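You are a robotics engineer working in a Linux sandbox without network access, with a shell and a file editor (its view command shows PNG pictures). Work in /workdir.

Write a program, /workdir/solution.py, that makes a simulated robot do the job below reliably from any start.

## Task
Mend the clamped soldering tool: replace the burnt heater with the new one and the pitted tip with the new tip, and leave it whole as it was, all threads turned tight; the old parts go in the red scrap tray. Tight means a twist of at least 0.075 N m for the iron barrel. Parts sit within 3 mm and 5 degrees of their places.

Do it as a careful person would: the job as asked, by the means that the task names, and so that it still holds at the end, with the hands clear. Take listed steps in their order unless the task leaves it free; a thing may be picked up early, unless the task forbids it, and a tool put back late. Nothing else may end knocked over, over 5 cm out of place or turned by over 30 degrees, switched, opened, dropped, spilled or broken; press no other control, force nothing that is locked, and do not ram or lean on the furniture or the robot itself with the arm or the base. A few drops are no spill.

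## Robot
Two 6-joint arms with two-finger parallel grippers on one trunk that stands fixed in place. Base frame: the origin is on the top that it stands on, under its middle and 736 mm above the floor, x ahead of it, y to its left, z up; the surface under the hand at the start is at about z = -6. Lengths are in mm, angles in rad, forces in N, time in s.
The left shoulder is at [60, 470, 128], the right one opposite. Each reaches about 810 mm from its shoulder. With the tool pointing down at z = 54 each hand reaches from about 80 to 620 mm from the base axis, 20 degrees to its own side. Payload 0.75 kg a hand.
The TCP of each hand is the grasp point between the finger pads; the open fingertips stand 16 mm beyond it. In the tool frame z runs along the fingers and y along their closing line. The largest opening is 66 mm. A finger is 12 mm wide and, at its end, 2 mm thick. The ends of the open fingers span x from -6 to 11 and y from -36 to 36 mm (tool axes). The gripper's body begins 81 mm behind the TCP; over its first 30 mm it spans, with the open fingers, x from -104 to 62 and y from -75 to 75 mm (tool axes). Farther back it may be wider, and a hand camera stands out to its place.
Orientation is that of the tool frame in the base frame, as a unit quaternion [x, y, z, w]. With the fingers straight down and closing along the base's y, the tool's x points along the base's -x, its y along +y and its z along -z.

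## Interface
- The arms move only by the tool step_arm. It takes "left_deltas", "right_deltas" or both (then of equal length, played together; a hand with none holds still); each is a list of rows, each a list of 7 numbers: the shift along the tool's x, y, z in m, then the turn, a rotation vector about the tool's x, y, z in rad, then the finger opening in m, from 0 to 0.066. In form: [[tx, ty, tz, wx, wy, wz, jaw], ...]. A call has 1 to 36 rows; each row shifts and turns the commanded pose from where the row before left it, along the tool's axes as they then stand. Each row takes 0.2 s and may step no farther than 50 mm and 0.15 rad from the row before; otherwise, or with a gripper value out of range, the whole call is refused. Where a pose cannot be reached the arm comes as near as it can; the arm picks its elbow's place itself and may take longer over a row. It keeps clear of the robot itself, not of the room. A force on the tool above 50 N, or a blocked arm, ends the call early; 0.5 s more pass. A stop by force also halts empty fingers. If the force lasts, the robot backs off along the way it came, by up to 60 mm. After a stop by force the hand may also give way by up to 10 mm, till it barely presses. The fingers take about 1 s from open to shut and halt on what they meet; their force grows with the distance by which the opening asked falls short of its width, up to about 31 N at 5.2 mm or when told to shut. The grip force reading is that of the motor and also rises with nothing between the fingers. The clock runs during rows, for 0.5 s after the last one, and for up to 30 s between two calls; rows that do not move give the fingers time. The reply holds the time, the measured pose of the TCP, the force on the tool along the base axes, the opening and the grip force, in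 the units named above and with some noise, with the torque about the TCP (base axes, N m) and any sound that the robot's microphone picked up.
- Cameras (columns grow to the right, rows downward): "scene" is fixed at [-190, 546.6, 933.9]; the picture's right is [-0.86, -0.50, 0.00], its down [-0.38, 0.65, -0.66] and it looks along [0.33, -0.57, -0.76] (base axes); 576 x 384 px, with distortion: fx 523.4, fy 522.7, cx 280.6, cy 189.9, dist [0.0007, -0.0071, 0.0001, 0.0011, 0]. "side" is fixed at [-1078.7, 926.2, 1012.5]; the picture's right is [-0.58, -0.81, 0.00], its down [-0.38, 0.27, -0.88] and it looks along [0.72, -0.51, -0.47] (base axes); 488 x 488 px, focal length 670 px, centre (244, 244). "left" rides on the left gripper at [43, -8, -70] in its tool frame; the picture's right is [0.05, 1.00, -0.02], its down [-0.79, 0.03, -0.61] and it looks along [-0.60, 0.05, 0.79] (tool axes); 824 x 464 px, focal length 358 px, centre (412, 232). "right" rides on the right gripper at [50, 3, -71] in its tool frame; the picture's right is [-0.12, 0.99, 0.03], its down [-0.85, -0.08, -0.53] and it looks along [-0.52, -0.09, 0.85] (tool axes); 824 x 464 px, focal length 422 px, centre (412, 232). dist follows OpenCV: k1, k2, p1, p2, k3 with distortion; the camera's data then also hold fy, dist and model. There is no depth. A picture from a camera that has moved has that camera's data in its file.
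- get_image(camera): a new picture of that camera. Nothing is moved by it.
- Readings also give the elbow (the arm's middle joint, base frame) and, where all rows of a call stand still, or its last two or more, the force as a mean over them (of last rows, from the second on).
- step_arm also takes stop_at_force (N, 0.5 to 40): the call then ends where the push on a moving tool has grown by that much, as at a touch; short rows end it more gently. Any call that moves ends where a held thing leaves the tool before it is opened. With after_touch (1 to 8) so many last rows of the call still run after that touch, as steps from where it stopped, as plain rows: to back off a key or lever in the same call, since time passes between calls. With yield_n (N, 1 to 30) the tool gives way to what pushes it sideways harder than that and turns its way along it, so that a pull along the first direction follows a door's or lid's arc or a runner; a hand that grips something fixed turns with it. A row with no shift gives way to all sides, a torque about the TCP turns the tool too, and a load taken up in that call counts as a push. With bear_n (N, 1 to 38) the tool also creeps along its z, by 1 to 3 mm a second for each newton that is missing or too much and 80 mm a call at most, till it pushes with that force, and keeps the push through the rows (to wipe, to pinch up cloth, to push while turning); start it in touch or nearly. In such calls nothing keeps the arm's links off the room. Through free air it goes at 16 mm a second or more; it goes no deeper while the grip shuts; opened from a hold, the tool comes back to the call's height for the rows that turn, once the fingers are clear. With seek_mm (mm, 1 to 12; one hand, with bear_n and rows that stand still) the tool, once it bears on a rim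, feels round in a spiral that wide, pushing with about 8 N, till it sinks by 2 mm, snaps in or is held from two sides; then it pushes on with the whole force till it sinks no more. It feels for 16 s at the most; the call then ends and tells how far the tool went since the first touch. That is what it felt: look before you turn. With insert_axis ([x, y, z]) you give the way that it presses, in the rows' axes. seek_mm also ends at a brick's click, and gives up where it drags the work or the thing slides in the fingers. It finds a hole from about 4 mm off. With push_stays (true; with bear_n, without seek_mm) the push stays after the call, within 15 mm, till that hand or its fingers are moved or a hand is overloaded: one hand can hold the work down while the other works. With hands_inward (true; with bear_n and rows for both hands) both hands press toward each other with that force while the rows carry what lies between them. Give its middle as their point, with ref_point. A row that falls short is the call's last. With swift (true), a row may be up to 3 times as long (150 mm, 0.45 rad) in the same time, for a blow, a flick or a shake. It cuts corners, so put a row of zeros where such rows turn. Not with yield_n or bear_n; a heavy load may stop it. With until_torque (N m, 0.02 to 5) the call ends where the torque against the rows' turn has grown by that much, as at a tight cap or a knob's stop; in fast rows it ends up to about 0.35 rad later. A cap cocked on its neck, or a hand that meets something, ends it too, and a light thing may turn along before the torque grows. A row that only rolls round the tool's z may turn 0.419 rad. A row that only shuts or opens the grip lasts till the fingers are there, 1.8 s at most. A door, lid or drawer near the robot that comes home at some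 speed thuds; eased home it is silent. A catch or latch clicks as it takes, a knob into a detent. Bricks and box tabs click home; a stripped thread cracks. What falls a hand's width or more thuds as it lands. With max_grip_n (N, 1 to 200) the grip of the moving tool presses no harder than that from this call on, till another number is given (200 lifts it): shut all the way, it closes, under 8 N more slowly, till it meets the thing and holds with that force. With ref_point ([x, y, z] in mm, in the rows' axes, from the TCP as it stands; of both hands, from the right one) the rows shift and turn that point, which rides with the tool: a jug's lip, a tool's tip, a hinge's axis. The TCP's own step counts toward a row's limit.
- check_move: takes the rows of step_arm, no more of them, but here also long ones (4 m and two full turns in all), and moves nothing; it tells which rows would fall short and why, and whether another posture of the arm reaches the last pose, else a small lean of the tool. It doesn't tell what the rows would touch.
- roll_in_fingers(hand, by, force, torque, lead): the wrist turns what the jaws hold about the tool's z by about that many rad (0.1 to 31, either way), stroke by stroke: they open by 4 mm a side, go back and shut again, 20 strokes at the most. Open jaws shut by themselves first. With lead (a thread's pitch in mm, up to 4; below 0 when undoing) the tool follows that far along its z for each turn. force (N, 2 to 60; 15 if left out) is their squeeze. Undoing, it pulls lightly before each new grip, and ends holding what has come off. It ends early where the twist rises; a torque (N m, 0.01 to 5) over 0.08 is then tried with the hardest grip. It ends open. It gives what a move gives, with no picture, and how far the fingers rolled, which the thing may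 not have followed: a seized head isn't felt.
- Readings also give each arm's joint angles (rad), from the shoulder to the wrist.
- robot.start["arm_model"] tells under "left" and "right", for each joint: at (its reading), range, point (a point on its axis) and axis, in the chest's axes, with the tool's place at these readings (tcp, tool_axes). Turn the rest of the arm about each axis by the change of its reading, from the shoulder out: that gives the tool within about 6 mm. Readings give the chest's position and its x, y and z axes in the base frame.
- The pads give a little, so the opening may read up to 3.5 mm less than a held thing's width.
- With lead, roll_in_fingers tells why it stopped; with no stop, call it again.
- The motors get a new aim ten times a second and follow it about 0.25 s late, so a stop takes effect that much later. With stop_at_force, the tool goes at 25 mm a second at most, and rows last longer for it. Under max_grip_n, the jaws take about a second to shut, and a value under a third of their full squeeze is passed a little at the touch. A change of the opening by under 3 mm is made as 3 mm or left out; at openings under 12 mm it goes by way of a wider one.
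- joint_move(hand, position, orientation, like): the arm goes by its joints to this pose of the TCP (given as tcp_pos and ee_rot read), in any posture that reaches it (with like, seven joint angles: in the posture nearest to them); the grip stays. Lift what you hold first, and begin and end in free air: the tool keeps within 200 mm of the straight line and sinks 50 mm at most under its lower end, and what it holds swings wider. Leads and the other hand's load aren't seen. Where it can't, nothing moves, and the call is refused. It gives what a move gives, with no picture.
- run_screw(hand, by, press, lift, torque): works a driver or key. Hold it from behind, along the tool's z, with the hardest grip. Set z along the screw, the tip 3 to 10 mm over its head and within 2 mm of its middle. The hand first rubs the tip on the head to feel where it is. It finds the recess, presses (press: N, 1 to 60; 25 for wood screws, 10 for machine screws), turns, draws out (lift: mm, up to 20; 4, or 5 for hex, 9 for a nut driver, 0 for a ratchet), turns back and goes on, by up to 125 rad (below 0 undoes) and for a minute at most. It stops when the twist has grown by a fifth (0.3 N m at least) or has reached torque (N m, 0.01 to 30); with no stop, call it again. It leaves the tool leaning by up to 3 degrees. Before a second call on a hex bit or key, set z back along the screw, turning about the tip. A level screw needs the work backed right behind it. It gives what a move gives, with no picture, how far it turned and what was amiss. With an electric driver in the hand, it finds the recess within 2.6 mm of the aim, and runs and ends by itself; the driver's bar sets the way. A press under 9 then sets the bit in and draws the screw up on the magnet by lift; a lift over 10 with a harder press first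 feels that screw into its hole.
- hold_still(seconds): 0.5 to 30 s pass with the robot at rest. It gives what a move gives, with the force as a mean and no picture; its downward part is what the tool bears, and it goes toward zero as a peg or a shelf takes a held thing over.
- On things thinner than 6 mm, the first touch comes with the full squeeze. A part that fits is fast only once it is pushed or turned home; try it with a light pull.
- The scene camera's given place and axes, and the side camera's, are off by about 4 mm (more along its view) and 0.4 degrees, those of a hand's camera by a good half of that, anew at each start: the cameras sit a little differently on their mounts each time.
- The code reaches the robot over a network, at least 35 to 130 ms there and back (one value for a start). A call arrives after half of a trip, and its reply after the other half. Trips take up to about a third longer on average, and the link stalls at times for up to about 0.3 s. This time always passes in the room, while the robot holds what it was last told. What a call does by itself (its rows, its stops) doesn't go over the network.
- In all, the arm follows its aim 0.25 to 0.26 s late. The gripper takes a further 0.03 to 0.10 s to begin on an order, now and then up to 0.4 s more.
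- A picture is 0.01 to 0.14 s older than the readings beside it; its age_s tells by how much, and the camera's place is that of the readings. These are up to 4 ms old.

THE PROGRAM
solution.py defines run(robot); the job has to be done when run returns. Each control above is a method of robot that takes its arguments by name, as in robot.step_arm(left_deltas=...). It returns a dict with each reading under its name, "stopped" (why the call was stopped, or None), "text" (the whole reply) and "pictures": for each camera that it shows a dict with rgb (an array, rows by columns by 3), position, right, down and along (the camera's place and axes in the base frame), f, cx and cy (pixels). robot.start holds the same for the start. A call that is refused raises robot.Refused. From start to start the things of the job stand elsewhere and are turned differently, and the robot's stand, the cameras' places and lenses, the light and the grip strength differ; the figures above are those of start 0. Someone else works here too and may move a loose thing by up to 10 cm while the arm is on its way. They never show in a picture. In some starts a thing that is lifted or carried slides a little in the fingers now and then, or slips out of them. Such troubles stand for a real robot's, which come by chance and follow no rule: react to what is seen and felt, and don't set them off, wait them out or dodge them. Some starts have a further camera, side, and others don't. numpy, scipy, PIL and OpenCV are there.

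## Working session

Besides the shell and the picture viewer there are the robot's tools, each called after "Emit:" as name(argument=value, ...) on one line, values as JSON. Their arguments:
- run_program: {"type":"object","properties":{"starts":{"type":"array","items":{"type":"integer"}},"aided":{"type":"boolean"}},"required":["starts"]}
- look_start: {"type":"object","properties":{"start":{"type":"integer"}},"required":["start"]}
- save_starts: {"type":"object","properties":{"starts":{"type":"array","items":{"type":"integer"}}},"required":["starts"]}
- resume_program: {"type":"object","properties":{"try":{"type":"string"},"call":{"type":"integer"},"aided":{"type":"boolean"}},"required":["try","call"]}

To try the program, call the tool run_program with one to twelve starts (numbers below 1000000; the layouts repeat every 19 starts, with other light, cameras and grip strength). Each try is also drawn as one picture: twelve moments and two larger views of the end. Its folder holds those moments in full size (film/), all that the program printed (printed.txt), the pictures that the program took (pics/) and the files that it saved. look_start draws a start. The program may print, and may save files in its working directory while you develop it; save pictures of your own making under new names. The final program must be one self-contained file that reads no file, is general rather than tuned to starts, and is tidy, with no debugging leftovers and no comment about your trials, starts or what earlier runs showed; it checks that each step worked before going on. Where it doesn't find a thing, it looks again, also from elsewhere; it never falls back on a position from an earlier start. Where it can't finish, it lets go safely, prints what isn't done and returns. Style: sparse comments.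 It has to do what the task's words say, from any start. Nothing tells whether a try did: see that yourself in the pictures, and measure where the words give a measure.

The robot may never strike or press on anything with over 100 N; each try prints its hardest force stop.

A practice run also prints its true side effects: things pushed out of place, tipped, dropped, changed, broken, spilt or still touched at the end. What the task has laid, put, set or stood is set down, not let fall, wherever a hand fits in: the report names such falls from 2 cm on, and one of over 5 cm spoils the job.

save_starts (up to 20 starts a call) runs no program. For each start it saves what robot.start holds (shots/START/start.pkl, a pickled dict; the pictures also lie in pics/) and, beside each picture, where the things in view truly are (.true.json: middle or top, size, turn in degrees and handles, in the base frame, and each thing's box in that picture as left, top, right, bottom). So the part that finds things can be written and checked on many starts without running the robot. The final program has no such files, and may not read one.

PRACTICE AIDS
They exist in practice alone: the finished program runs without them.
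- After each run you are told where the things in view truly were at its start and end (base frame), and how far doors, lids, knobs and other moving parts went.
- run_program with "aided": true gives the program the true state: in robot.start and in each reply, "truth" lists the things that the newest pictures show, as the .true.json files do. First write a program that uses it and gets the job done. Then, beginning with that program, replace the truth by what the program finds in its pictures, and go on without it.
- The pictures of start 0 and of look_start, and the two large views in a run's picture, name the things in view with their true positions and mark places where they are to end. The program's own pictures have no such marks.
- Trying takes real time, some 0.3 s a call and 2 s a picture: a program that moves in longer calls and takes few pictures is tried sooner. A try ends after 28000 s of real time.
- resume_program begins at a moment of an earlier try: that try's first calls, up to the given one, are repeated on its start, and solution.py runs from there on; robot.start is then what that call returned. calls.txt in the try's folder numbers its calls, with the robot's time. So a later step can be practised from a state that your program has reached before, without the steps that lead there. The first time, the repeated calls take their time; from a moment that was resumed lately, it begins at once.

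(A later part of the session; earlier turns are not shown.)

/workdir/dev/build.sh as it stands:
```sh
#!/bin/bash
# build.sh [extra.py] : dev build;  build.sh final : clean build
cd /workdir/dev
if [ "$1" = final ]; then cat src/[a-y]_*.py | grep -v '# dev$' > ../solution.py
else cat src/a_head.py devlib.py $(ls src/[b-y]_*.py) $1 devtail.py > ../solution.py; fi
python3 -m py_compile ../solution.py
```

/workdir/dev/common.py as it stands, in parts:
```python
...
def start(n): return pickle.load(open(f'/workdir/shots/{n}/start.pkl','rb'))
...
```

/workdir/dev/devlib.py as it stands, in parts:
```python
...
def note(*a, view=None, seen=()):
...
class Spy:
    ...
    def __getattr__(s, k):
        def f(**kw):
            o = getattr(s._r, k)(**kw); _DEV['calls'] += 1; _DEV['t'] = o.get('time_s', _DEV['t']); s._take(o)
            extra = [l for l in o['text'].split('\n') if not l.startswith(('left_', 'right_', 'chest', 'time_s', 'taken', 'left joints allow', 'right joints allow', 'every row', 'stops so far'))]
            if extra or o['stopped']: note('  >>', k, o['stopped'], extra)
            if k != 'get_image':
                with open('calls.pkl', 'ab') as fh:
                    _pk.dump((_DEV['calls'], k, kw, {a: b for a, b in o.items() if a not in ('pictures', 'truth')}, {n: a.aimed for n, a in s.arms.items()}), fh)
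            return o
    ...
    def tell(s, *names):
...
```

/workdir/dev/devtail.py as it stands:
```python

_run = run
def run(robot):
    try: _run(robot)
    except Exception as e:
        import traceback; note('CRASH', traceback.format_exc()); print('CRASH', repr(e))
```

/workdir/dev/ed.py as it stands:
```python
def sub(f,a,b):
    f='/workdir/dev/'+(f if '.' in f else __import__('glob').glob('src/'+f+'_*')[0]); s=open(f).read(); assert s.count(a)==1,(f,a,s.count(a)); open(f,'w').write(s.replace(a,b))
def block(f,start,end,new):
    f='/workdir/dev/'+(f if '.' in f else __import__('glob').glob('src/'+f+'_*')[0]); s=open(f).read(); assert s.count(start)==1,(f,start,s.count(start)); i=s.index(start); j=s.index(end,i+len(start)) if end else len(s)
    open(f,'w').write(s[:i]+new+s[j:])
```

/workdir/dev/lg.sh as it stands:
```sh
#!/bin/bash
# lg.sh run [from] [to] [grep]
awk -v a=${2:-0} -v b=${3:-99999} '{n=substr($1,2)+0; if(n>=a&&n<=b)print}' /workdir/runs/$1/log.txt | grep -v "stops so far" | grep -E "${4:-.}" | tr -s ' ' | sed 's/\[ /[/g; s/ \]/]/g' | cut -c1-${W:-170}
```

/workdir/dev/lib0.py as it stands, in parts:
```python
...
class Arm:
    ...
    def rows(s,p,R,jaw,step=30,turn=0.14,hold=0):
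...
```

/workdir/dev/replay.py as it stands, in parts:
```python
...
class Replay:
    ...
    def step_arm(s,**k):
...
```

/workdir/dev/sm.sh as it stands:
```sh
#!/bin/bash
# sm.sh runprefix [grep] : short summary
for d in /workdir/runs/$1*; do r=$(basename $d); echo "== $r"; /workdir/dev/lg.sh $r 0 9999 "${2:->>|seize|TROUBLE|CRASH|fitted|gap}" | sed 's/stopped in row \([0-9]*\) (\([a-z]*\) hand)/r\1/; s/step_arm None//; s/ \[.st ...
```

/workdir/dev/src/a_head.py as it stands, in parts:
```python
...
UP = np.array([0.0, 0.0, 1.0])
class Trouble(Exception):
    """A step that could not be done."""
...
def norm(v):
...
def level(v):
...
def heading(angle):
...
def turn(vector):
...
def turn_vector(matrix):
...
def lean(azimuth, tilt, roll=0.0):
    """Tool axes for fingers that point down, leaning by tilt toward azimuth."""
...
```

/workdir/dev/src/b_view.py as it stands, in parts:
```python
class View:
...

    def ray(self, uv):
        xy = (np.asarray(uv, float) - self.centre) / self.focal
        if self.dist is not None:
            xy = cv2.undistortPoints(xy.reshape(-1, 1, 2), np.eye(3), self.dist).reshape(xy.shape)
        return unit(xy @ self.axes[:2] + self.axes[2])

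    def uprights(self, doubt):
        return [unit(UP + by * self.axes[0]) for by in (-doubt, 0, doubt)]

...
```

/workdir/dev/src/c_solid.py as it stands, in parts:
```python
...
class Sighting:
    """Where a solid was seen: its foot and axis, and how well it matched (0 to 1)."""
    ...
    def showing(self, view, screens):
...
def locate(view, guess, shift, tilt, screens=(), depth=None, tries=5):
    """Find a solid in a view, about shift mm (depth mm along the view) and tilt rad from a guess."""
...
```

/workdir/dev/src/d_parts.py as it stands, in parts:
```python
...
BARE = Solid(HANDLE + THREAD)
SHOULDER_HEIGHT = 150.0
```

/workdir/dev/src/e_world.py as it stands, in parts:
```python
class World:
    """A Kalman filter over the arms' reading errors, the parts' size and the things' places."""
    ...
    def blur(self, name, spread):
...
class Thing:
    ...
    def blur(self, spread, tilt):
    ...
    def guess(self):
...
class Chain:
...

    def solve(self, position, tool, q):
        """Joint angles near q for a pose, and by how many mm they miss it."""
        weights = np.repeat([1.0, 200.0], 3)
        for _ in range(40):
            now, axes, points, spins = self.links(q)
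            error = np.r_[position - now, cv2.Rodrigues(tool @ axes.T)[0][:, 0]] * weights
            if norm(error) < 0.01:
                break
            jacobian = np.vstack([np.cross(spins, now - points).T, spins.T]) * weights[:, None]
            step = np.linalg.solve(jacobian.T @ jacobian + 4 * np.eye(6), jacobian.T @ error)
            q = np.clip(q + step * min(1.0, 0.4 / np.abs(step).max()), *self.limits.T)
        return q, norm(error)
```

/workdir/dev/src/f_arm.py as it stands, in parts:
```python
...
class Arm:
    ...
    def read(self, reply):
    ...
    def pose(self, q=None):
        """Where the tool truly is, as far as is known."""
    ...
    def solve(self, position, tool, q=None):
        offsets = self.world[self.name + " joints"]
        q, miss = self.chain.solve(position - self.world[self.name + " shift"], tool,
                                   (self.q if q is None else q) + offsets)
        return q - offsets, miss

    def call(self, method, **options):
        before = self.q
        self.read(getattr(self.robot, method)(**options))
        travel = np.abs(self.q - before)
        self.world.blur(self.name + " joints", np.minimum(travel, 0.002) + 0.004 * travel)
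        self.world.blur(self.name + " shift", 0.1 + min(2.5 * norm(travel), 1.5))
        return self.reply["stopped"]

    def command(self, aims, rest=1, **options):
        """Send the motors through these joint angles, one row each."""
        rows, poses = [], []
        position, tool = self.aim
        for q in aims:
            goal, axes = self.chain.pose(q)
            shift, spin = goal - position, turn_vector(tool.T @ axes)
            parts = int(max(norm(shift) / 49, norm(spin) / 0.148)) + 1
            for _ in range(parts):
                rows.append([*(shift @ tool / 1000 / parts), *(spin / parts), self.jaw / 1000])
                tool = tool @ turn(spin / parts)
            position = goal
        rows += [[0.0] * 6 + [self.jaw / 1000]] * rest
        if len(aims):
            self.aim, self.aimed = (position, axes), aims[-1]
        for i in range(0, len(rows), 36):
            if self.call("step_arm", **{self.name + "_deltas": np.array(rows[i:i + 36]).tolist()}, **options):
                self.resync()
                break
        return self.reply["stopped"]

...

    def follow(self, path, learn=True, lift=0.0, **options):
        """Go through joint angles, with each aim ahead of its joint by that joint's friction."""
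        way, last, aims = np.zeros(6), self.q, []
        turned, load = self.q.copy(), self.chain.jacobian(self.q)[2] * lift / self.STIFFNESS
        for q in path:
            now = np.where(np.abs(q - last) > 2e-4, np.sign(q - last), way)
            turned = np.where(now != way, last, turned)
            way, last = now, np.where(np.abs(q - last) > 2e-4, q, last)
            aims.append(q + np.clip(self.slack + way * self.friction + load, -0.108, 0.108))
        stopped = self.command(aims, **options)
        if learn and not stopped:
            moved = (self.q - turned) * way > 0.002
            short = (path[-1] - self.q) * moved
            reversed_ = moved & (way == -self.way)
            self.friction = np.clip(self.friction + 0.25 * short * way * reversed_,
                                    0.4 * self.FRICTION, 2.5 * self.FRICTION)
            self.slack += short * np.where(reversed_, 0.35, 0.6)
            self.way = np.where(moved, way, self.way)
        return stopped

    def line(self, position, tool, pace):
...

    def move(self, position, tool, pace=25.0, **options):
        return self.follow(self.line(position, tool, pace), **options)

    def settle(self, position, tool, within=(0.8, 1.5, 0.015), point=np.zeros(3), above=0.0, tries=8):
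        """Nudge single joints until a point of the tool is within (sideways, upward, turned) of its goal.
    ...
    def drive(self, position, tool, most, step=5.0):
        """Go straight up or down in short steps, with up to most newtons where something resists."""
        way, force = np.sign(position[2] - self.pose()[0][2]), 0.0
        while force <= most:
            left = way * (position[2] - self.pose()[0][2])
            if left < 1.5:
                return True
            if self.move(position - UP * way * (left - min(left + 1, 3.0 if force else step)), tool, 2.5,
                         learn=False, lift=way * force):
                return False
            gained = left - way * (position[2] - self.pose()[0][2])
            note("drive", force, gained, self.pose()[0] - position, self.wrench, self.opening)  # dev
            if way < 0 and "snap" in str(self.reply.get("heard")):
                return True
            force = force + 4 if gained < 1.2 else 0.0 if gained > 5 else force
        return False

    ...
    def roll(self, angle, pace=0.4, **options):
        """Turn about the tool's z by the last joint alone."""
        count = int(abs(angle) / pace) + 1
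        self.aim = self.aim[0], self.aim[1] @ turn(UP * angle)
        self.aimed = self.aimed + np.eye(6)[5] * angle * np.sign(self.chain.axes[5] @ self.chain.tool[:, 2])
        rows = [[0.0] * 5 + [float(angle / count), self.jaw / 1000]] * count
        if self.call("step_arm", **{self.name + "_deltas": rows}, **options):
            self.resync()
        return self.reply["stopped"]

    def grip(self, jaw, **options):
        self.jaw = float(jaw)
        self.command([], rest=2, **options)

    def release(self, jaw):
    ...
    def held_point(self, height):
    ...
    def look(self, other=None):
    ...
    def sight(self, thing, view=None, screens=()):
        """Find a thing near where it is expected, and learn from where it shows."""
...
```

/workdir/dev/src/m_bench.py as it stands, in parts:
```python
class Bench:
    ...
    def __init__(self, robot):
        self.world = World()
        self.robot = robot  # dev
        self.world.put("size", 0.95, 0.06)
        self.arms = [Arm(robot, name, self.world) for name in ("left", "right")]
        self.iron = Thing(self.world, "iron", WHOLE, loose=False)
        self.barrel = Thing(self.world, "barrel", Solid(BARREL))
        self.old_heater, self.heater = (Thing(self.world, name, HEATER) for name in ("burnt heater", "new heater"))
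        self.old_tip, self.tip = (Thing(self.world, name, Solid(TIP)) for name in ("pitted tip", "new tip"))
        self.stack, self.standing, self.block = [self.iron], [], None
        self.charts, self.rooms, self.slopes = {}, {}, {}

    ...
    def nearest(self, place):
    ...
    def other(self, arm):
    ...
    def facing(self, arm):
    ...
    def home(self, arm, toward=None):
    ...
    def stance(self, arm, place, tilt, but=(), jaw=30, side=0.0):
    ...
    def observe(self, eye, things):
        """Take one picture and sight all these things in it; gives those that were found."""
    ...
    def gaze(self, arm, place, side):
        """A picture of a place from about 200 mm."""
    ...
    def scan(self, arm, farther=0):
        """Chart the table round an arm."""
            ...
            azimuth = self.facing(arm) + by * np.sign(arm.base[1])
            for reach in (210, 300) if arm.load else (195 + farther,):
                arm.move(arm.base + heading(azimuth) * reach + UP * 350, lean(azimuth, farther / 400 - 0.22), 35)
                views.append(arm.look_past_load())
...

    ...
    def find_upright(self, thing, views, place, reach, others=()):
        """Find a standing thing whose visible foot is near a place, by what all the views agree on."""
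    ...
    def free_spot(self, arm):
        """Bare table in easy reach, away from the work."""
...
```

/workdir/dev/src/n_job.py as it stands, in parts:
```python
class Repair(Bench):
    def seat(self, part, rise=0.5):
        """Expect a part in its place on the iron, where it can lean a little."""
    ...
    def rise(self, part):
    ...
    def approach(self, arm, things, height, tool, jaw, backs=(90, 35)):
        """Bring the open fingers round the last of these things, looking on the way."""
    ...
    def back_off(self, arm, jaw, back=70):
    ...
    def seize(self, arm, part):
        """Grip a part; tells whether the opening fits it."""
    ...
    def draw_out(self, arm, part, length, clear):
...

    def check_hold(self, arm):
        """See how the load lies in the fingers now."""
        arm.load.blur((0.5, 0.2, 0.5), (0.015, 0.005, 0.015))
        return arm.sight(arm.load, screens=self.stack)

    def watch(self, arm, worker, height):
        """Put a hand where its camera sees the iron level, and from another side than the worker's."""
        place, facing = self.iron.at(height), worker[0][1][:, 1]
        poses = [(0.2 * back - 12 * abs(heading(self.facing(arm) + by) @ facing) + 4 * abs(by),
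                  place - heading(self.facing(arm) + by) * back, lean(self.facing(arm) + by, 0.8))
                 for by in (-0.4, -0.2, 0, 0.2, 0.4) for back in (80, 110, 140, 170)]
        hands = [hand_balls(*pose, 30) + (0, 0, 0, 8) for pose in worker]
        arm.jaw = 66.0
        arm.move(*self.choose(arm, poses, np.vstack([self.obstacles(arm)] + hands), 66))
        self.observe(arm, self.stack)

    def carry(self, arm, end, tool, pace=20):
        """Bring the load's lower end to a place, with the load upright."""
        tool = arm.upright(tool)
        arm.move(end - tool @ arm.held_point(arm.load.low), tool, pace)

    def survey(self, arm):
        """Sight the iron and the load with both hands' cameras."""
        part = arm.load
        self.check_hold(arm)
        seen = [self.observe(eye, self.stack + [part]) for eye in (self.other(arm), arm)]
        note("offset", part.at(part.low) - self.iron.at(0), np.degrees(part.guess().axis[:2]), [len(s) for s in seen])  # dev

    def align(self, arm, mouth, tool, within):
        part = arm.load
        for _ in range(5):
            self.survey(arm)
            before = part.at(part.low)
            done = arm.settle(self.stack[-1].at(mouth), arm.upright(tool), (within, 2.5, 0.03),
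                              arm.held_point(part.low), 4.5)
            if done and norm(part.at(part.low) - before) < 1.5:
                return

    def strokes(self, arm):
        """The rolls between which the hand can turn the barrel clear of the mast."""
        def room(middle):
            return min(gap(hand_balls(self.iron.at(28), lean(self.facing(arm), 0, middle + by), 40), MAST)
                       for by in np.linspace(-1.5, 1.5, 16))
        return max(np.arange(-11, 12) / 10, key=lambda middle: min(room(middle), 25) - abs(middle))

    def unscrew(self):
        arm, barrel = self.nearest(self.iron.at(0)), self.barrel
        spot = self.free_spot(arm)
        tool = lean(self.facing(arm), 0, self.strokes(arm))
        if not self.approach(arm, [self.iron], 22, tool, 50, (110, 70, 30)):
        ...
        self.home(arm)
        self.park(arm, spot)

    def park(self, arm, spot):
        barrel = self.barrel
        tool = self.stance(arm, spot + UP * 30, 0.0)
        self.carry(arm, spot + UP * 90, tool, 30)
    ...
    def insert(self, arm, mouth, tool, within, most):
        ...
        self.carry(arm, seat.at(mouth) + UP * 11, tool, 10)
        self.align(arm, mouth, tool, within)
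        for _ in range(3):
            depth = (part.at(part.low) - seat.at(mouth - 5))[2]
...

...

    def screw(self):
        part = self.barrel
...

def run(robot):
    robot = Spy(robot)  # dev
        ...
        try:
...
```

```bash
cd /workdir/dev && rm -rf src_ctx3 && cp -r src src_ctx3 && cat > p1.py <<'E'
from ed import *
block('b','    def ray(self, uv):','    def uprights','')
sub('e','''    def solve(self, position, tool, q):
        """Joint angles near q for a pose, and by how many mm they miss it."""''','''    def solve(self, position, tool, q, limits=(-9, 9)):
        """Joint angles near q for a pose, and by how many mm they miss it."""''')
sub('e','*self.limits.T)','*limits)')
sub('f','''                                   (self.q if q is None else q) + offsets)''','''                                   (self.q if q is None else q) + offsets,
                                   (self.chain.limits + (0.06, -0.06)).T + offsets)''')
sub('f','''        self.world.blur(self.name + " shift", 0.1 + min(2.5 * norm(travel), 1.5))
        return self.reply["stopped"]
''','''        self.world.blur(self.name + " shift", 0.1 + min(2.5 * norm(travel), 1.5))
        stopped = self.reply["stopped"] or "out of reach" in self.reply["text"]
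        if stopped:
            self.aim, self.aimed, self.slack, self.way = self.chain.pose(self.q), self.q, np.zeros(6), np.zeros(6)
        return stopped
''')
sub('f','''    def call(self, method, **options):
        before = self.q
        self.read(getattr(self.robot, method)(**options))''','''    def step(self, rows, **options):
        before = self.q
        self.read(self.robot.step_arm(**{self.name + "_deltas": np.array(rows).tolist()}, **options))''')
block('f','''        for i in range(0, len(rows), 36):''','''    def follow''','''        return any(self.step(rows[i:i + 36], **options) for i in range(0, len(rows), 36))

''')
block('f','''        rows = [[0.0] * 5 + [float(angle / count)''','''    def grip''','''        return self.step([[0.0] * 5 + [angle / count, self.jaw / 1000]] * count, **options)

''')
sub('m','''(210, 300) if arm.load else (195 + farther,)''','''(200, 300) if arm.load else (175 + farther,)''')
sub('m','farther / 400 - 0.22','farther / 400 - 0.12')
E
python3 p1.py; grep -n "aimed" src/*; cat > t14.py <<'E'
from common import *
class R: start=start(0)
w=World(); w.put('size',.95,.06); a=Arm(R,'left',w)
for z in (320,350):
  for reach in (155,175,200,235,300):
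    print(z,reach,[ (t,round(float(a.solve(a.base+heading(-1.3)*reach+UP*z,lean(-1.3,t))[0][3],),2),round(a.solve(a.base+heading(-1.3)*reach+UP*z,lean(-1.3,t))[0][4],2)) [::2] for t in (-.22,-.12,0)])
E
python3 t14.py | sed 's/np.float64//g'
```

```text
src/f_arm.py:20:        self.aim, self.aimed = self.chain.pose(self.q), self.q
src/f_arm.py:55:            self.aim, self.aimed, self.slack, self.way = self.chain.pose(self.q), self.q, np.zeros(6), np.zeros(6)
src/f_arm.py:72:            self.aim, self.aimed = (position, axes), aims[-1]
src/f_arm.py:172:        self.aimed = self.aimed + np.eye(6)[5] * angle * np.sign(self.chain.axes[5] @ self.chain.tool[:, 2])
src/n_job.py:283:            note("stroke", stopped, arm.q[5] - before, arm.wrench, (arm.aimed - arm.q)[5] * 12.6, view=self.other(arm).look()); self.robot.tell("barrel")  # dev
src/n_job.py:286:                    arm.roll(0.008); note("twist", (arm.aimed - arm.q)[5] * 12.6, arm.q[5] - before, arm.wrench)  # dev
320 155 [(-0.22, (2.11)), (-0.12, (2.05)), (0, (1.96))]
320 175 [(-0.22, (2.1)), (-0.12, (2.03)), (0, (1.93))]
320 200 [(-0.22, (2.08)), (-0.12, (2.01)), (0, (1.91))]
320 235 [(-0.22, (2.07)), (-0.12, (1.99)), (0, (1.88))]
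320 300 [(-0.22, (2.09)), (-0.12, (1.99)), (0, (1.87))]
350 155 [(-0.22, (2.14)), (-0.12, (2.14)), (0, (2.05))]
350 175 [(-0.22, (2.14)), (-0.12, (2.12)), (0, (2.03))]
350 200 [(-0.22, (2.14)), (-0.12, (2.11)), (0, (2.01))]
350 235 [(-0.22, (2.14)), (-0.12, (2.09)), (0, (1.98))]
350 300 [(-0.22, (2.14)), (-0.12, (2.1)), (0, (1.98))]
```

```bash
cd /workdir/dev && cat > p2.py <<'E'
from ed import *
sub('f','self.aim, self.aimed = self.chain.pose(self.q), self.q\n','self.aim = self.chain.pose(self.q)\n')
sub('f','self.aim, self.aimed, self.slack, self.way = self.chain.pose(self.q), self.q, np.zeros(6), np.zeros(6)','self.aim, self.slack, self.way = self.chain.pose(self.q), np.zeros(6), np.zeros(6)')
sub('f','self.aim, self.aimed = (position, axes), aims[-1]','self.aim = position, axes')
block('f','        self.aimed = self.aimed +','        return self.step([[0.0] * 5','')
sub('devlib.py','{n: a.aimed for n, a in s.arms.items()}','{n: a.aim for n, a in s.arms.items()}')
sub('f','''            if self.move(position - UP * way * (left - min(left + 1, 3.0 if force else step)), tool, 2.5,
                         learn=False, lift=way * force):
                return False
''','''            self.move(position - UP * way * (left - min(left + 1, 3.0 if force else step)), tool, 2.5,
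                      learn=False, lift=way * force)
''')
sub('f','''    def move(self, position, tool, pace=25.0, **options):
        return self.follow(self.line(position, tool, pace), **options)
''','''    def move(self, position, tool, pace=25.0, **options):
        if self.follow(self.line(position, tool, pace), **options) and not self.reply["stopped"]:
            self.follow(self.line(position, tool, pace), **options)
''')
block('n','    def check_hold','    def watch','''    def check_hold(self, arm):
        """See how the load lies in the fingers now: it may have slid or swung."""
        part, view = arm.load, arm.look()
        part.blur((0.5, 0.2, 0.5), (0.015, 0.005, 0.015))
        if arm.sight(part, view, self.stack):
            return True
        (position, tool), guess, screens = arm.pose(), part.guess(), [thing.guess() for thing in self.stack]
        pinch, found = position + tool @ PINCH, []
        for spin in (turn(tool[:, 1] * by) for by in np.arange(-5, 6) * 0.16):
            swung = Sighting(part.solid, pinch + spin @ (guess.foot - pinch), spin @ guess.axis, guess.size)
            found.append(locate(view, swung, 4, 0.05, screens, tries=3))
        best = max(found, key=lambda seen: seen.match)
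        note("swung", best.match, best.axis @ tool, view=view, seen=[best])  # dev
        if best.match < 0.55 or best.showing(view, screens) < PLAIN:
            return False
        part.put(best.foot, 2.0, 0.05, best.axis, arm)
        return arm.sight(part, view, self.stack)

''')
block('n','    def survey','    def strokes','''    def survey(self, arm):
        """Sight the iron and the load with both hands' cameras; tells whether the load was seen."""
        part = arm.load
        held = self.check_hold(arm)
        seen = [self.observe(eye, self.stack + [part]) for eye in (self.other(arm), arm)]
        note("offset", part.at(part.low) - self.iron.at(0), np.degrees(part.guess().axis[:2]), [len(s) for s in seen])  # dev
        return held or part in seen[0] + seen[1]

    def align(self, arm, mouth, tool, within):
        """Bring the load's lower end just over a height on the iron's top part."""
        part = arm.load
        for _ in range(6):
            if not self.survey(arm):
                return False
            before = part.at(part.low)
            done = arm.settle(self.stack[-1].at(mouth), arm.upright(tool), (within, 2.5, 0.03),
                              arm.held_point(part.low), 4.5)
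            if done and norm(part.at(part.low) - before) < 1 + within:
                break
        return True

''')
sub('n','''        self.align(arm, mouth, tool, within)
        for _ in range(3):''','''        if not self.align(arm, mouth, tool, within):
            return False
        for _ in range(3):''')
sub('n','''        spot = self.free_spot(arm)
''','''        self.spot = self.free_spot(arm)
''')
sub('n','''        self.park(arm, spot)

    def park(self, arm, spot):
        barrel = self.barrel
''','''        self.park(arm)

    def park(self, arm):
        barrel, spot = self.barrel, self.spot
''')
sub('m','self.stack, self.standing, self.block = [self.iron], [], None','self.stack, self.standing, self.block, self.spot = [self.iron], [], None, None')
block('n','    def screw(self):','def run(robot)','''    def take_barrel(self):
        part = self.barrel
        for attempt in range(4):
            arm = self.nearest(self.spot)
            if attempt:
                arm.jaw = 66.0
                views = [self.gaze(arm, self.spot + UP * 65, side + 0.2 * attempt) for side in (-0.8, 0.4, -0.2)]
                self.find_upright(part, views, self.spot, 130)
            if part in self.standing:
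                self.spot = part.at(0)
                tool = self.stance(arm, part.at(22), 0.0, [part], jaw=50)
                if self.approach(arm, [part], 22, tool, 50, (110, 70, 30)):
                    if self.seize(arm, part) and self.draw_out(arm, part, 0, 100):
                        self.home(arm)
                        return arm
                self.back_off(arm, 55, 95)
            self.home(arm)
        raise Trouble("the barrel could not be taken")

    def lower_barrel(self, arm, tool):
        """Lower the barrel over the tip; tells whether it came down on the thread."""
        part = self.barrel
        self.carry(arm, self.tip.at(104), tool, 10)
        for mouth, within, goal in ((96, 1.3, 72), (66, 0.9, 45)):
            if not self.align(arm, mouth, tool, within):
                return False
            upright = arm.upright(tool)
            if not arm.drive(self.tip.at(goal) - upright @ arm.held_point(0), upright, 4, 7):
                return False
        if not self.survey(arm) or self.rise(part) > 48 or norm(level(part.guess().axis)) > 0.1:
            return False
        upright = arm.upright(tool)
        arm.drive(self.iron.at(0) - upright @ arm.held_point(0), upright, 4, 10)
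        return self.survey(arm) and self.rise(part) < 7

    def put_on_barrel(self):
        arm = self.take_barrel()
        tool = lean(self.facing(arm), 0, self.strokes(arm))
        poses = [(self.iron.at(h), tool) for h in (80, 130)]
        self.watch(self.other(arm), poses + [(self.iron.at(28), tool @ turn(UP * by)) for by in (-1.5, 0, 1.5)], 70)
        self.carry(arm, self.tip.at(108) - 45 * heading(self.facing(arm)), tool)
        self.survey(arm)
        for _ in range(5):
            if self.lower_barrel(arm, tool):
                return arm, tool
            position, axes = arm.pose()
            arm.move(position + UP * (self.tip.at(108) - self.barrel.at(0))[2], axes, 5)
        raise Trouble("the barrel does not go over the tip")

    def regrip(self, arm, tool, roll, force):
        arm.release(40)
        arm.roll(turn_vector(arm.pose()[1].T @ tool)[2] + roll)
        arm.settle(self.iron.at(24), tool @ turn(UP * roll), (1.0, 3, 0.02), PINCH)
        arm.grip(0, max_grip_n=force)

    def tighten(self, arm):
        """Turn on in small steps; tells whether the twist rose well over what is asked, friction allowed for."""
        twists = []
        for _ in range(50):
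            arm.roll(0.012)
            twists.append(arm.wrench[5])
            if len(twists) > 2 and min(twists[-2:]) > 2.4 * TIGHT:
                note("twist", np.array(twists))  # dev
                return True
        note("twist", np.array(twists))  # dev
        return np.median(twists[-15:]) > 1.8 * TIGHT

    def barrel_gap(self, eye):
        """The gap under the barrel as a camera shows it, or None."""
        self.seat(self.barrel, 4)
        seen = self.observe(eye, [self.iron, self.barrel])
        note("gap", self.rise(self.barrel), len(seen))  # dev
        return self.rise(self.barrel) if len(seen) == 2 else None

    def screw(self):
        arm, tool = self.put_on_barrel()
        eye = self.other(arm)
        arm.roll(1.5, until_torque=0.2)
        self.seat(self.barrel, 4)
        for _ in range(4):
            for _ in range(8):
                self.regrip(arm, tool, -1.5, 18)
                if arm.roll(3.0, 0.25, until_torque=0.12):
                    break
                note("stroke", arm.wrench)  # dev
            self.regrip(arm, tool, -0.3, 200)
            tight = self.tighten(arm)
            arm.grip(50)
            arm.move(self.iron.at(125), tool, 10)
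            gap_left = self.barrel_gap(eye); self.robot.tell("barrel")  # dev
            if tight and gap_left is not None and gap_left < 1.2:
                self.home(arm)
                self.home(eye)
                return
            arm.move(self.iron.at(24) - tool @ PINCH, tool, 10)
            if tight:
                self.regrip(arm, tool, 1.5, 200)
                arm.roll(-3.0)
        raise Trouble("the barrel does not turn down tight")


''')
sub('d','SHOULDER_HEIGHT = 150.0\n','SHOULDER_HEIGHT = 150.0\nTIGHT = 0.075\n')
sub('n','''            gap_left = self.barrel_gap(eye); self.robot.tell("barrel")  # dev
''','''            gap_left = self.barrel_gap(eye)
            self.robot.tell("barrel")  # dev
''')
E
python3 p2.py && ./build.sh && echo ok
```

```text
ok
```

Emit:
run_program(starts=[48,49,50,51,52,53,54,55], aided=true)

```text
start 48: the program ran to its end; ended at 677 s after 521 calls; force stops 0; side effects: none; picture: runs/021_start48/film.png
truly, at the start (base frame, mm): new tip middle [259.0, 216.0, 32.0], turned -128.0 degrees; new heater middle [289.0, 246.0, 35.0], turned -124.0 degrees; iron barrel middle [158.0, 10.0, 163.0], turned -94.0 degrees; red scrap tray top [91.0, -205.0, -5.0], turned -94.0 degrees; loose mains plug middle [335.0, -423.0, -1.0], turned -92.0 degrees; spares block middle [267.0, 228.0, 7.0], turned -124.0 degrees; soldering iron leaflet middle [482.0, -19.0, 121.0], turned -95.0 degrees; unplugged cord middle [261.0, -185.0, -4.0]
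truly, at the end (base frame, mm): new tip middle [158.0, 11.0, 191.0], turned 173.0 degrees; new heater middle [158.0, 11.0, 161.0], turned -93.0 degrees; iron barrel middle [158.0, 10.0, 163.0], turned -138.0 degrees; burnt heater middle [104.0, -203.0, -1.0], turned -2.0 degrees; pitted tip middle [73.0, -200.0, -2.0], turned 172.0 degrees; red scrap tray top [89.0, -204.0, -5.0], turned -94.0 degrees; red scrap tray middle [89.0, -204.0, 2.0], turned -94.0 degrees; spares block middle [268.0, 228.0, 7.0], turned -125.0 degrees; unplugged cord middle [261.0, -185.0, -4.0]; loose mains plug middle [335.0, -423.0, -1.0], turned -92.0 degrees
The iron is mended.

start 49: the program ran to its end; ended at 218 s after 154 calls; force stops 0; side effects: none; picture: runs/021_start49/film.png
truly, at the start (base frame, mm): new tip middle [198.0, 117.0, 42.0], turned -97.0 degrees; new heater middle [209.0, 179.0, 44.0], turned -100.0 degrees; iron barrel middle [152.0, 0.0, 175.0], turned -95.0 degrees; red scrap tray top [85.0, -215.0, 4.0], turned -95.0 degrees; unplugged cord middle [223.0, -212.0, 5.0]; red scrap tray middle [85.0, -215.0, 11.0], turned -95.0 degrees; soldering iron leaflet middle [438.0, 114.0, 131.0], turned -93.0 degrees; loose mains plug middle [369.0, -402.0, 8.0], turned -53.0 degrees; spares block middle [197.0, 154.0, 15.0], turned -100.0 degrees
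truly, at the end (base frame, mm): new tip middle [198.0, 117.0, 42.0], turned -97.0 degrees; new heater middle [209.0, 179.0, 44.0], turned -100.0 degrees; iron barrel middle [291.0, -191.0, 36.0], turned -88.0 degrees; burnt heater middle [152.0, 0.0, 172.0], turned -95.0 degrees; red scrap tray top [85.0, -215.0, 4.0], turned -95.0 degrees; red scrap tray middle [85.0, -215.0, 11.0], turned -95.0 degrees; spares block middle [197.0, 154.0, 15.0], turned -100.0 degrees; unplugged cord middle [223.0, -212.0, 5.0]; soldering iron leaflet middle [438.0, 114.0, 131.0], turned -93.0 degrees
Not done: scrapping the pitted tip, scrapping the burnt heater, fitting the new heater, fitting the new tip, screwing on the barrel (the pitted tip does not come out).

start 50: the program ran to its end; ended at 801 s after 657 calls; force stops 0; side effects: none; picture: runs/021_start50/film.png
truly, at the start (base frame, mm): new tip middle [259.0, -150.0, 36.0], turned -91.0 degrees; new heater middle [270.0, -207.0, 39.0], turned 87.0 degrees; iron barrel middle [120.0, -63.0, 165.0], turned 89.0 degrees; red scrap tray top [175.0, 156.0, -1.0], turned 89.0 degrees; spares block middle [278.0, -180.0, 11.0], turned 87.0 degrees; red scrap tray middle [175.0, 156.0, 6.0], turned 89.0 degrees; unplugged cord middle [60.0, 145.0, 1.0]
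truly, at the end (base frame, mm): new tip middle [120.0, -63.0, 193.0], turned -54.0 degrees; iron barrel middle [120.0, -63.0, 165.0], turned -179.0 degrees; burnt heater middle [163.0, 145.0, 4.0], turned -150.0 degrees; pitted tip middle [189.0, 162.0, 3.0], turned 20.0 degrees; red scrap tray top [175.0, 155.0, -1.0], turned 89.0 degrees; unplugged cord middle [60.0, 145.0, 1.0]; red scrap tray middle [175.0, 155.0, 6.0], turned 89.0 degrees; loose mains plug middle [-70.0, 330.0, 4.0], turned 135.0 degrees; spares block middle [279.0, -181.0, 11.0], turned 88.0 degrees; soldering iron leaflet middle [-198.0, -134.0, 121.0], turned 80.0 degrees
The iron is mended.

start 51: the program ran to its end; ended at 609 s after 511 calls; force stops 0; side effects: none; picture: runs/021_start51/film.png
truly, at the start (base frame, mm): new tip middle [167.0, 96.0, 38.0], turned -166.0 degrees; new heater middle [171.0, 160.0, 41.0], turned -107.0 degrees; iron barrel middle [93.0, -21.0, 180.0], turned -88.0 degrees; red scrap tray top [52.0, -243.0, -3.0], turned -88.0 degrees; loose mains plug middle [306.0, -447.0, 1.0], turned -48.0 degrees; unplugged cord middle [175.0, -233.0, -2.0]; soldering iron leaflet middle [378.0, 182.0, 136.0], turned -100.0 degrees; red scrap tray middle [52.0, -243.0, 4.0], turned -88.0 degrees
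truly, at the end (base frame, mm): new tip middle [93.0, -21.0, 211.0], turned -151.0 degrees; new heater middle [93.0, -21.0, 178.0], turned -101.0 degrees; iron barrel middle [93.0, -21.0, 180.0], turned -20.0 degrees; burnt heater middle [67.0, -234.0, 2.0], turned 55.0 degrees; pitted tip middle [40.0, -239.0, 1.0], turned 4.0 degrees; red scrap tray top [52.0, -243.0, -3.0], turned -88.0 degrees; red scrap tray middle [52.0, -243.0, 4.0], turned -88.0 degrees; unplugged cord middle [175.0, -233.0, -2.0]; spares block middle [154.0, 134.0, 10.0], turned -107.0 degrees; soldering iron leaflet middle [378.0, 182.0, 136.0], turned -100.0 degrees; loose mains plug middle [306.0, -447.0, 1.0], turned -48.0 degrees
The iron is mended.

start 52: the program ran to its end; ended at 865 s after 771 calls; force stops 0; side effects: none; picture: runs/021_start52/film.png
truly, at the start (base frame, mm): new tip middle [64.0, 119.0, 37.0], turned 109.0 degrees; new heater middle [72.0, 163.0, 40.0], turned -124.0 degrees; iron barrel middle [99.0, -68.0, 166.0], turned -94.0 degrees; red scrap tray top [35.0, -284.0, 1.0], turned -93.0 degrees; unplugged cord middle [208.0, -268.0, 2.0]; loose mains plug middle [359.0, -465.0, 5.0], turned -69.0 degrees; red scrap tray middle [35.0, -284.0, 8.0], turned -93.0 degrees
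truly, at the end (base frame, mm): new tip middle [100.0, -68.0, 194.0], turned 69.0 degrees; new heater middle [99.0, -68.0, 164.0], turned -96.0 degrees; iron barrel middle [99.0, -68.0, 166.0], turned -25.0 degrees; burnt heater middle [40.0, -281.0, 5.0], turned 167.0 degrees; pitted tip middle [11.0, -286.0, 4.0], turned -171.0 degrees; red scrap tray top [25.0, -285.0, 1.0], turned -92.0 degrees; spares block middle [49.0, 146.0, 12.0], turned -124.0 degrees; red scrap tray middle [25.0, -285.0, 8.0], turned -92.0 degrees; unplugged cord middle [208.0, -268.0, 2.0]
The iron is mended.

start 53: the program ran to its end; ended at 553 s after 441 calls; force stops 0; side effects: none; picture: runs/021_start53/film.png
truly, at the start (base frame, mm): new heater middle [114.0, 157.0, 41.0], turned -80.0 degrees; iron barrel middle [134.0, -7.0, 165.0], turned -85.0 degrees; red scrap tray top [103.0, -231.0, 3.0], turned -85.0 degrees; unplugged cord middle [225.0, -204.0, 4.0]; soldering iron leaflet middle [332.0, 199.0, 142.0], turned -87.0 degrees; loose mains plug middle [379.0, -369.0, 7.0], turned -45.0 degrees; red scrap tray middle [103.0, -231.0, 10.0], turned -85.0 degrees
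truly, at the end (base frame, mm): new tip middle [134.0, -7.0, 192.0], turned -107.0 degrees; new heater middle [134.0, -7.0, 163.0], turned -99.0 degrees; iron barrel middle [134.0, -7.0, 165.0], turned -139.0 degrees; burnt heater middle [120.0, -223.0, 7.0], turned -8.0 degrees; pitted tip middle [82.0, -226.0, 6.0], turned 173.0 degrees; red scrap tray top [103.0, -231.0, 3.0], turned -85.0 degrees; red scrap tray middle [103.0, -231.0, 10.0], turned -85.0 degrees; spares block middle [111.0, 129.0, 14.0], turned -80.0 degrees; soldering iron leaflet middle [332.0, 199.0, 142.0], turned -87.0 degrees; unplugged cord middle [225.0, -204.0, 4.0]; loose mains plug middle [379.0, -369.0, 7.0], turned -45.0 degrees
The iron is mended.

start 54: the program ran to its end; ended at 560 s after 453 calls; force stops 0; side effects: none; picture: runs/021_start54/film.png
truly, at the start (base frame, mm): new tip middle [140.0, 107.0, 41.0], turned -93.0 degrees; new heater middle [145.0, 170.0, 43.0], turned -108.0 degrees; iron barrel middle [100.0, -14.0, 185.0], turned -96.0 degrees; red scrap tray top [26.0, -227.0, -1.0], turned -96.0 degrees; unplugged cord middle [185.0, -219.0, 1.0]; loose mains plug middle [334.0, -404.0, 3.0], turned -72.0 degrees; red scrap tray middle [26.0, -227.0, 6.0], turned -96.0 degrees; soldering iron leaflet middle [353.0, 87.0, 125.0], turned -81.0 degrees
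truly, at the end (base frame, mm): new tip middle [99.0, -14.0, 216.0], turned -68.0 degrees; new heater middle [99.0, -14.0, 183.0], turned -82.0 degrees; iron barrel middle [100.0, -14.0, 185.0], turned -78.0 degrees; burnt heater middle [35.0, -220.0, 4.0], turned 176.0 degrees; pitted tip middle [8.0, -226.0, 3.0], turned -171.0 degrees; red scrap tray top [22.0, -228.0, -1.0], turned -96.0 degrees; red scrap tray middle [22.0, -228.0, 6.0], turned -96.0 degrees; spares block middle [127.0, 144.0, 12.0], turned -108.0 degrees; unplugged cord middle [185.0, -219.0, 1.0]; soldering iron leaflet middle [353.0, 87.0, 125.0], turned -81.0 degrees; loose mains plug middle [334.0, -404.0, 3.0], turned -72.0 degrees
The iron is mended.

start 55: the program ran to its end; ended at 567 s after 466 calls; force stops 0; side effects: none; picture: runs/021_start55/film.png
truly, at the start (base frame, mm): new tip middle [105.0, 122.0, 39.0], turned -105.0 degrees; new heater middle [75.0, 174.0, 41.0], turned -74.0 degrees; iron barrel middle [184.0, 57.0, 177.0], turned -89.0 degrees; red scrap tray top [138.0, -164.0, -1.0], turned -89.0 degrees; soldering iron leaflet middle [493.0, 51.0, 135.0], turned -87.0 degrees; unplugged cord middle [272.0, -145.0, 0.0]; red scrap tray middle [138.0, -164.0, 6.0], turned -89.0 degrees; spares block middle [75.0, 144.0, 11.0], turned -74.0 degrees; loose mains plug middle [434.0, -312.0, 3.0], turned -54.0 degrees
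truly, at the end (base frame, mm): new tip middle [184.0, 56.0, 207.0], turned -132.0 degrees; new heater middle [184.0, 56.0, 175.0], turned -85.0 degrees; iron barrel middle [184.0, 57.0, 177.0], turned -42.0 degrees; burnt heater middle [154.0, -170.0, 4.0], turned -13.0 degrees; red scrap tray top [138.0, -164.0, -1.0], turned -89.0 degrees; red scrap tray middle [138.0, -164.0, 6.0], turned -89.0 degrees; spares block middle [75.0, 144.0, 11.0], turned -74.0 degrees; unplugged cord middle [272.0, -145.0, 0.0]
The iron is mended.
```

```bash
cd /workdir/dev && ./build.sh final; W=150 ./sm.sh 021 'TROUBLE|CRASH|>>|swung|surprise|gap|fitted' | grep -v "torque grew" | cut -c1-150; ./lg.sh 021_start49 100 160 'sight|seize|truth|drive' | head -30
```

```text
== 021_start48
#228 325s surprise 21.987 
#229 325s surprise 17.471 
#232 328s surprise 28.186 
#232 328s surprise 22.074 
#287 380s fitted -0.174 [-0.29 0.6] [2, 2] 
#371 478s fitted -0.218 [0.85 -0.19] [3, 3] 
#392 506s surprise 24.988 
#395 510s surprise 264.929 
#403 517s surprise 383.01 
#519 672s gap -0.424 2 
== 021_start49
#117 166s >>  ['heard: thud, thud'] 
#132 190s surprise 108.666 
#132 190s surprise 24.338 
#139 198s surprise 24.98 
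#146 207s surprise 18.687 
#154 218s TROUBLE the pitted tip does not come out 
== 021_start50
#208 276s >> step_arm r3: the arm was blocked; the commanded pose is now the measured one
#209 278s >> step_arm r4: the arm was blocked; the commanded pose is now the measured one
#295 373s fitted 0.569 [0.04 0.46] [2, 2] 
#488 592s fitted 1.302 [-0.47 0.06] [3, 3] 
#509 618s surprise 106.336 
#519 627s surprise 52.009 
#549 659s surprise 19.813 
#549 659s surprise 24.204 
#582 695s surprise 97.645 
#582 695s surprise 113.342 
#655 796s gap -0.261 2 
== 021_start51
#242 307s surprise 22.038 
#244 309s surprise 22.407 
#290 354s fitted -0.219 [0.08 -0.5] [1, 2] 
#351 420s surprise 20.074 
#379 444s surprise 21.244 
#380 444s surprise 36.747 
#387 452s fitted 0.156 [-0.1 -1.12] [1, 3] 
#434 502s surprise 31.016 
#509 604s gap -0.018 2 
== 021_start52
#288 356s fitted 0.019 [-0.22 -0.85] [2, 2] 
#365 434s surprise 68.495 
#394 460s surprise 23.566 
#463 518s surprise 28.161 
#509 556s surprise 16.049 
#553 593s surprise 20.078 
#597 633s fitted 0.323 [-0.19 -0.05] [2, 3] 
#609 650s >> step_arm r5: the held thing left the tool; the commanded pose is now the measured one
#610 650s swung 0.494 [0.43 0.04 -0.9] [v330]
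#615 665s swung 0.338 [0.45 0.04 -0.89] [v335]
#616 665s surprise 36.951 
#616 665s surprise 16.815 
#619 680s surprise 17.429 
#619 680s swung 0.433 [0.02 -0. -1.] [v345]
#621 680s surprise 26.182 
#621 680s surprise 17.242 
#621 680s surprise 136.307 
#656 720s surprise 246.779 
#657 720s surprise 18.893 
#666 733s surprise 38.725 
#769 861s gap 0.133 2 
== 021_start53
#257 322s fitted -0.051 [0.03 -0.18] [2, 2] 
#287 362s surprise 142.213 
#317 388s fitted 0.162 [0.18 -0.22] [2, 3] 
#439 548s gap 0.082 2 
== 021_start54
#267 333s fitted -0.153 [-0.02 -0.39] [2, 2] 
#326 397s fitted -0.13 [-0.41 -0.15] [2, 3] 
#378 456s surprise 86.203 
#379 456s surprise 56.573 
#451 555s gap -0.039 2 
== 021_start55
#210 278s surprise 19.182 
#268 335s fitted -0.063 [-0.06 0.11] [1, 2] 
#336 409s fitted -0.206 [0.05 -0.37] [2, 3] 
#396 474s surprise 65.415 
#396 474s surprise 26.625 
#397 474s surprise 88.26 
#464 563s gap -0.027 2 
#101 140s drive 0.0 1.409 [0.4 -0.08 -3.59] [-2.3 -8.3 -20. 0.34 0.05 0.03] 22.1 
#102 142s drive 0.0 0.01 [0.4 0.01 -3.58] [-2.3 -9. -17.4 0.37 -0.15 0.01] 22.1 
#103 143s drive 4.0 0.119 [0.51 0.02 -3.46] [0.6 -1.1 -18.2 0.16 0.06 0.02] 22.1 
#110 153s drive 0.0 4.504 [0.02 0.65 -0.5] [-0.6 -1.7 -5.4 0.26 0.01 0.02] 22.1 
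#116 164s sight right barrel 0.78 269 [0.86 -1.14 1.6] [-0.06 -0.75] [2.19 2.24 2.36] 0.92 [v21]
#120 171s sight right barrel 0.75 269 [-0.14 -0.18 0.24] [0.25 -0.71] [0.25 0.58 0.86] 0.921 [v22]
#122 175s drive 0.0 3.788 [-0.55 -0.21 26.21] [2.4 0. 3.6 -0.17 0.2 -0.01] 22.1 
#123 176s drive 0.0 4.084 [-0.51 -0.51 22.13] [0.2 1.9 3. -0.18 0.16 -0.04] 22.1 
#124 177s drive 0.0 4.386 [-0.97 -0.72 17.74] [1.7 0.6 3.3 -0.19 0.19 0.] 22.1 
#125 178s drive 0.0 1.037 [-0.1 0.3 16.7] [-2.2 -3.7 7.7 -0.26 0.21 -0.05] 22.1 
#129 183s sight right barrel 0.81 313 [1.02 -0.63 1.16] [0.02 -0.03] [11.13 13.52 10.02] 0.922 [v23]
#130 186s truth new tip 198,117,19 t0 y-97| new heater 209,179,11 t0 y-100| barrel 291,-191,0 t0 y-88| tray 85,-215,0 t0 y-95| spares block 197,154,0 t0 y-100| pitted tip
#132 190s sight right pitted tip 0.46 101 [14.17 13.07 15.52] [3.65 0.63] [7.64 7.25 5.86] 0.922 [v24]
#132 190s sight right burnt heater 0.86 95 [-9.83 -14.54 -14.09] [-1.4 -3.46] [1.77 1.3 4.49] 0.918 [v25]
#132 190s sight right iron 0.0 0 [0. 0. 0.] [0.01 -0.01] [3.12 3.45 4.67] 0.919 [v26]
#134 192s sight right pitted tip 0.38 101 [7.58 2.05 -3.39] [2.7 1.26] [3.19 3.94 5.06] 0.919 [v27]
#134 192s sight right burnt heater 0.86 95 [0.92 -0.79 0.09] [-0.77 -6.66] [1.8 3.38 5.18] 0.919 [v28]
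#134 192s sight right iron 0.0 0 [0. 0. 0.] [0.01 -0.01] [3.1 2.97 4.16] 0.919 [v29]
#139 198s sight right burnt heater 0.86 90 [-0.03 -0.93 1.65] [-1.69 -4.46] [2.5 3.09 4.34] 0.919 [v30]
#139 198s sight right pitted tip 0.48 101 [9.47 5.46 14.25] [1.91 0.11] [3.42 4.48 4.56] 0.919 [v31]
#139 198s sight right iron 0.0 0 [0. 0. 0.] [0.01 -0.01] [3.09 3.13 4.13] 0.919 [v32]
#144 205s sight right pitted tip 0.63 53 [-4.4 0.41 -19.83] [-4.44 2.16] [8.03 6.55 5.59] 0.919 [v33]
#144 205s sight right burnt heater 0.71 33 [-1.41 2.12 -0.09] [-2.18 -1.79] [2.93 3.58 4.15] 0.919 [v34]
#144 205s sight right iron 0.0 0 [0. 0. 0.] [0.01 -0.01] [1.34 3.18 4.2] 0.919 [v35]
#146 207s sight right burnt heater 0.83 143 [4.19 9.95 9.28] [-2. -1.39] [1.86 3.62 4.13] 0.919 [v36]
#146 207s sight right pitted tip 0.35 75 [0.27 4.49 8.08] [0.05 -1.62] [1.92 3.34 3.89] 0.918 [v37]
#146 207s sight right iron 0.74 46 [-1.98 0.69 3.8] [-0.61 -0.03] [2.34 3.05 3.6] 0.918 [v38]
#151 212s sight right pitted tip 0.35 96 [-1.57 -2.37 -9.9] [0.95 -0.34] [3.11 4.48 3.52] 0.918 [v39]
#151 212s sight right burnt heater 0.9 96 [0.17 -2.29 1.47] [-1.64 -1.09] [2.41 2.83 2.63] 0.918 [v40]
#151 212s sight right iron 0.0 0 [0. 0. 0.] [0.01 -0.01] [0.51 1.85 2.8] 0.918 [v41]
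```

Emit:
run_program(starts=[56])

```text
start 56: the program ran to its end; ended at 674 s after 554 calls; force stops 0; side effects: none; picture: runs/022_start56/film.png
truly, at the start (base frame, mm): new tip middle [62.0, 212.0, 35.0], turned -161.0 degrees; new heater middle [50.0, 265.0, 37.0], turned -77.0 degrees; iron barrel middle [93.0, 27.0, 167.0], turned -96.0 degrees; red scrap tray top [19.0, -186.0, -3.0], turned -96.0 degrees; loose mains plug middle [262.0, -406.0, 1.0], turned -89.0 degrees; soldering iron leaflet middle [375.0, 32.0, 128.0], turned -106.0 degrees; spares block middle [48.0, 237.0, 9.0], turned -77.0 degrees
truly, at the end (base frame, mm): new tip middle [93.0, 27.0, 195.0], turned -122.0 degrees; new heater middle [93.0, 28.0, 165.0], turned -103.0 degrees; iron barrel middle [93.0, 27.0, 167.0], turned -154.0 degrees; burnt heater middle [22.0, -176.0, 2.0], turned -148.0 degrees; pitted tip middle [4.0, -192.0, 1.0], turned -146.0 degrees; red scrap tray top [19.0, -186.0, -3.0], turned -96.0 degrees; spares block middle [47.0, 237.0, 9.0], turned -77.0 degrees; red scrap tray middle [19.0, -186.0, 5.0], turned -96.0 degrees; unplugged cord middle [177.0, -177.0, -2.0]; loose mains plug middle [262.0, -406.0, 1.0], turned -89.0 degrees; soldering iron leaflet middle [375.0, 32.0, 128.0], turned -106.0 degrees
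The iron is mended.
```

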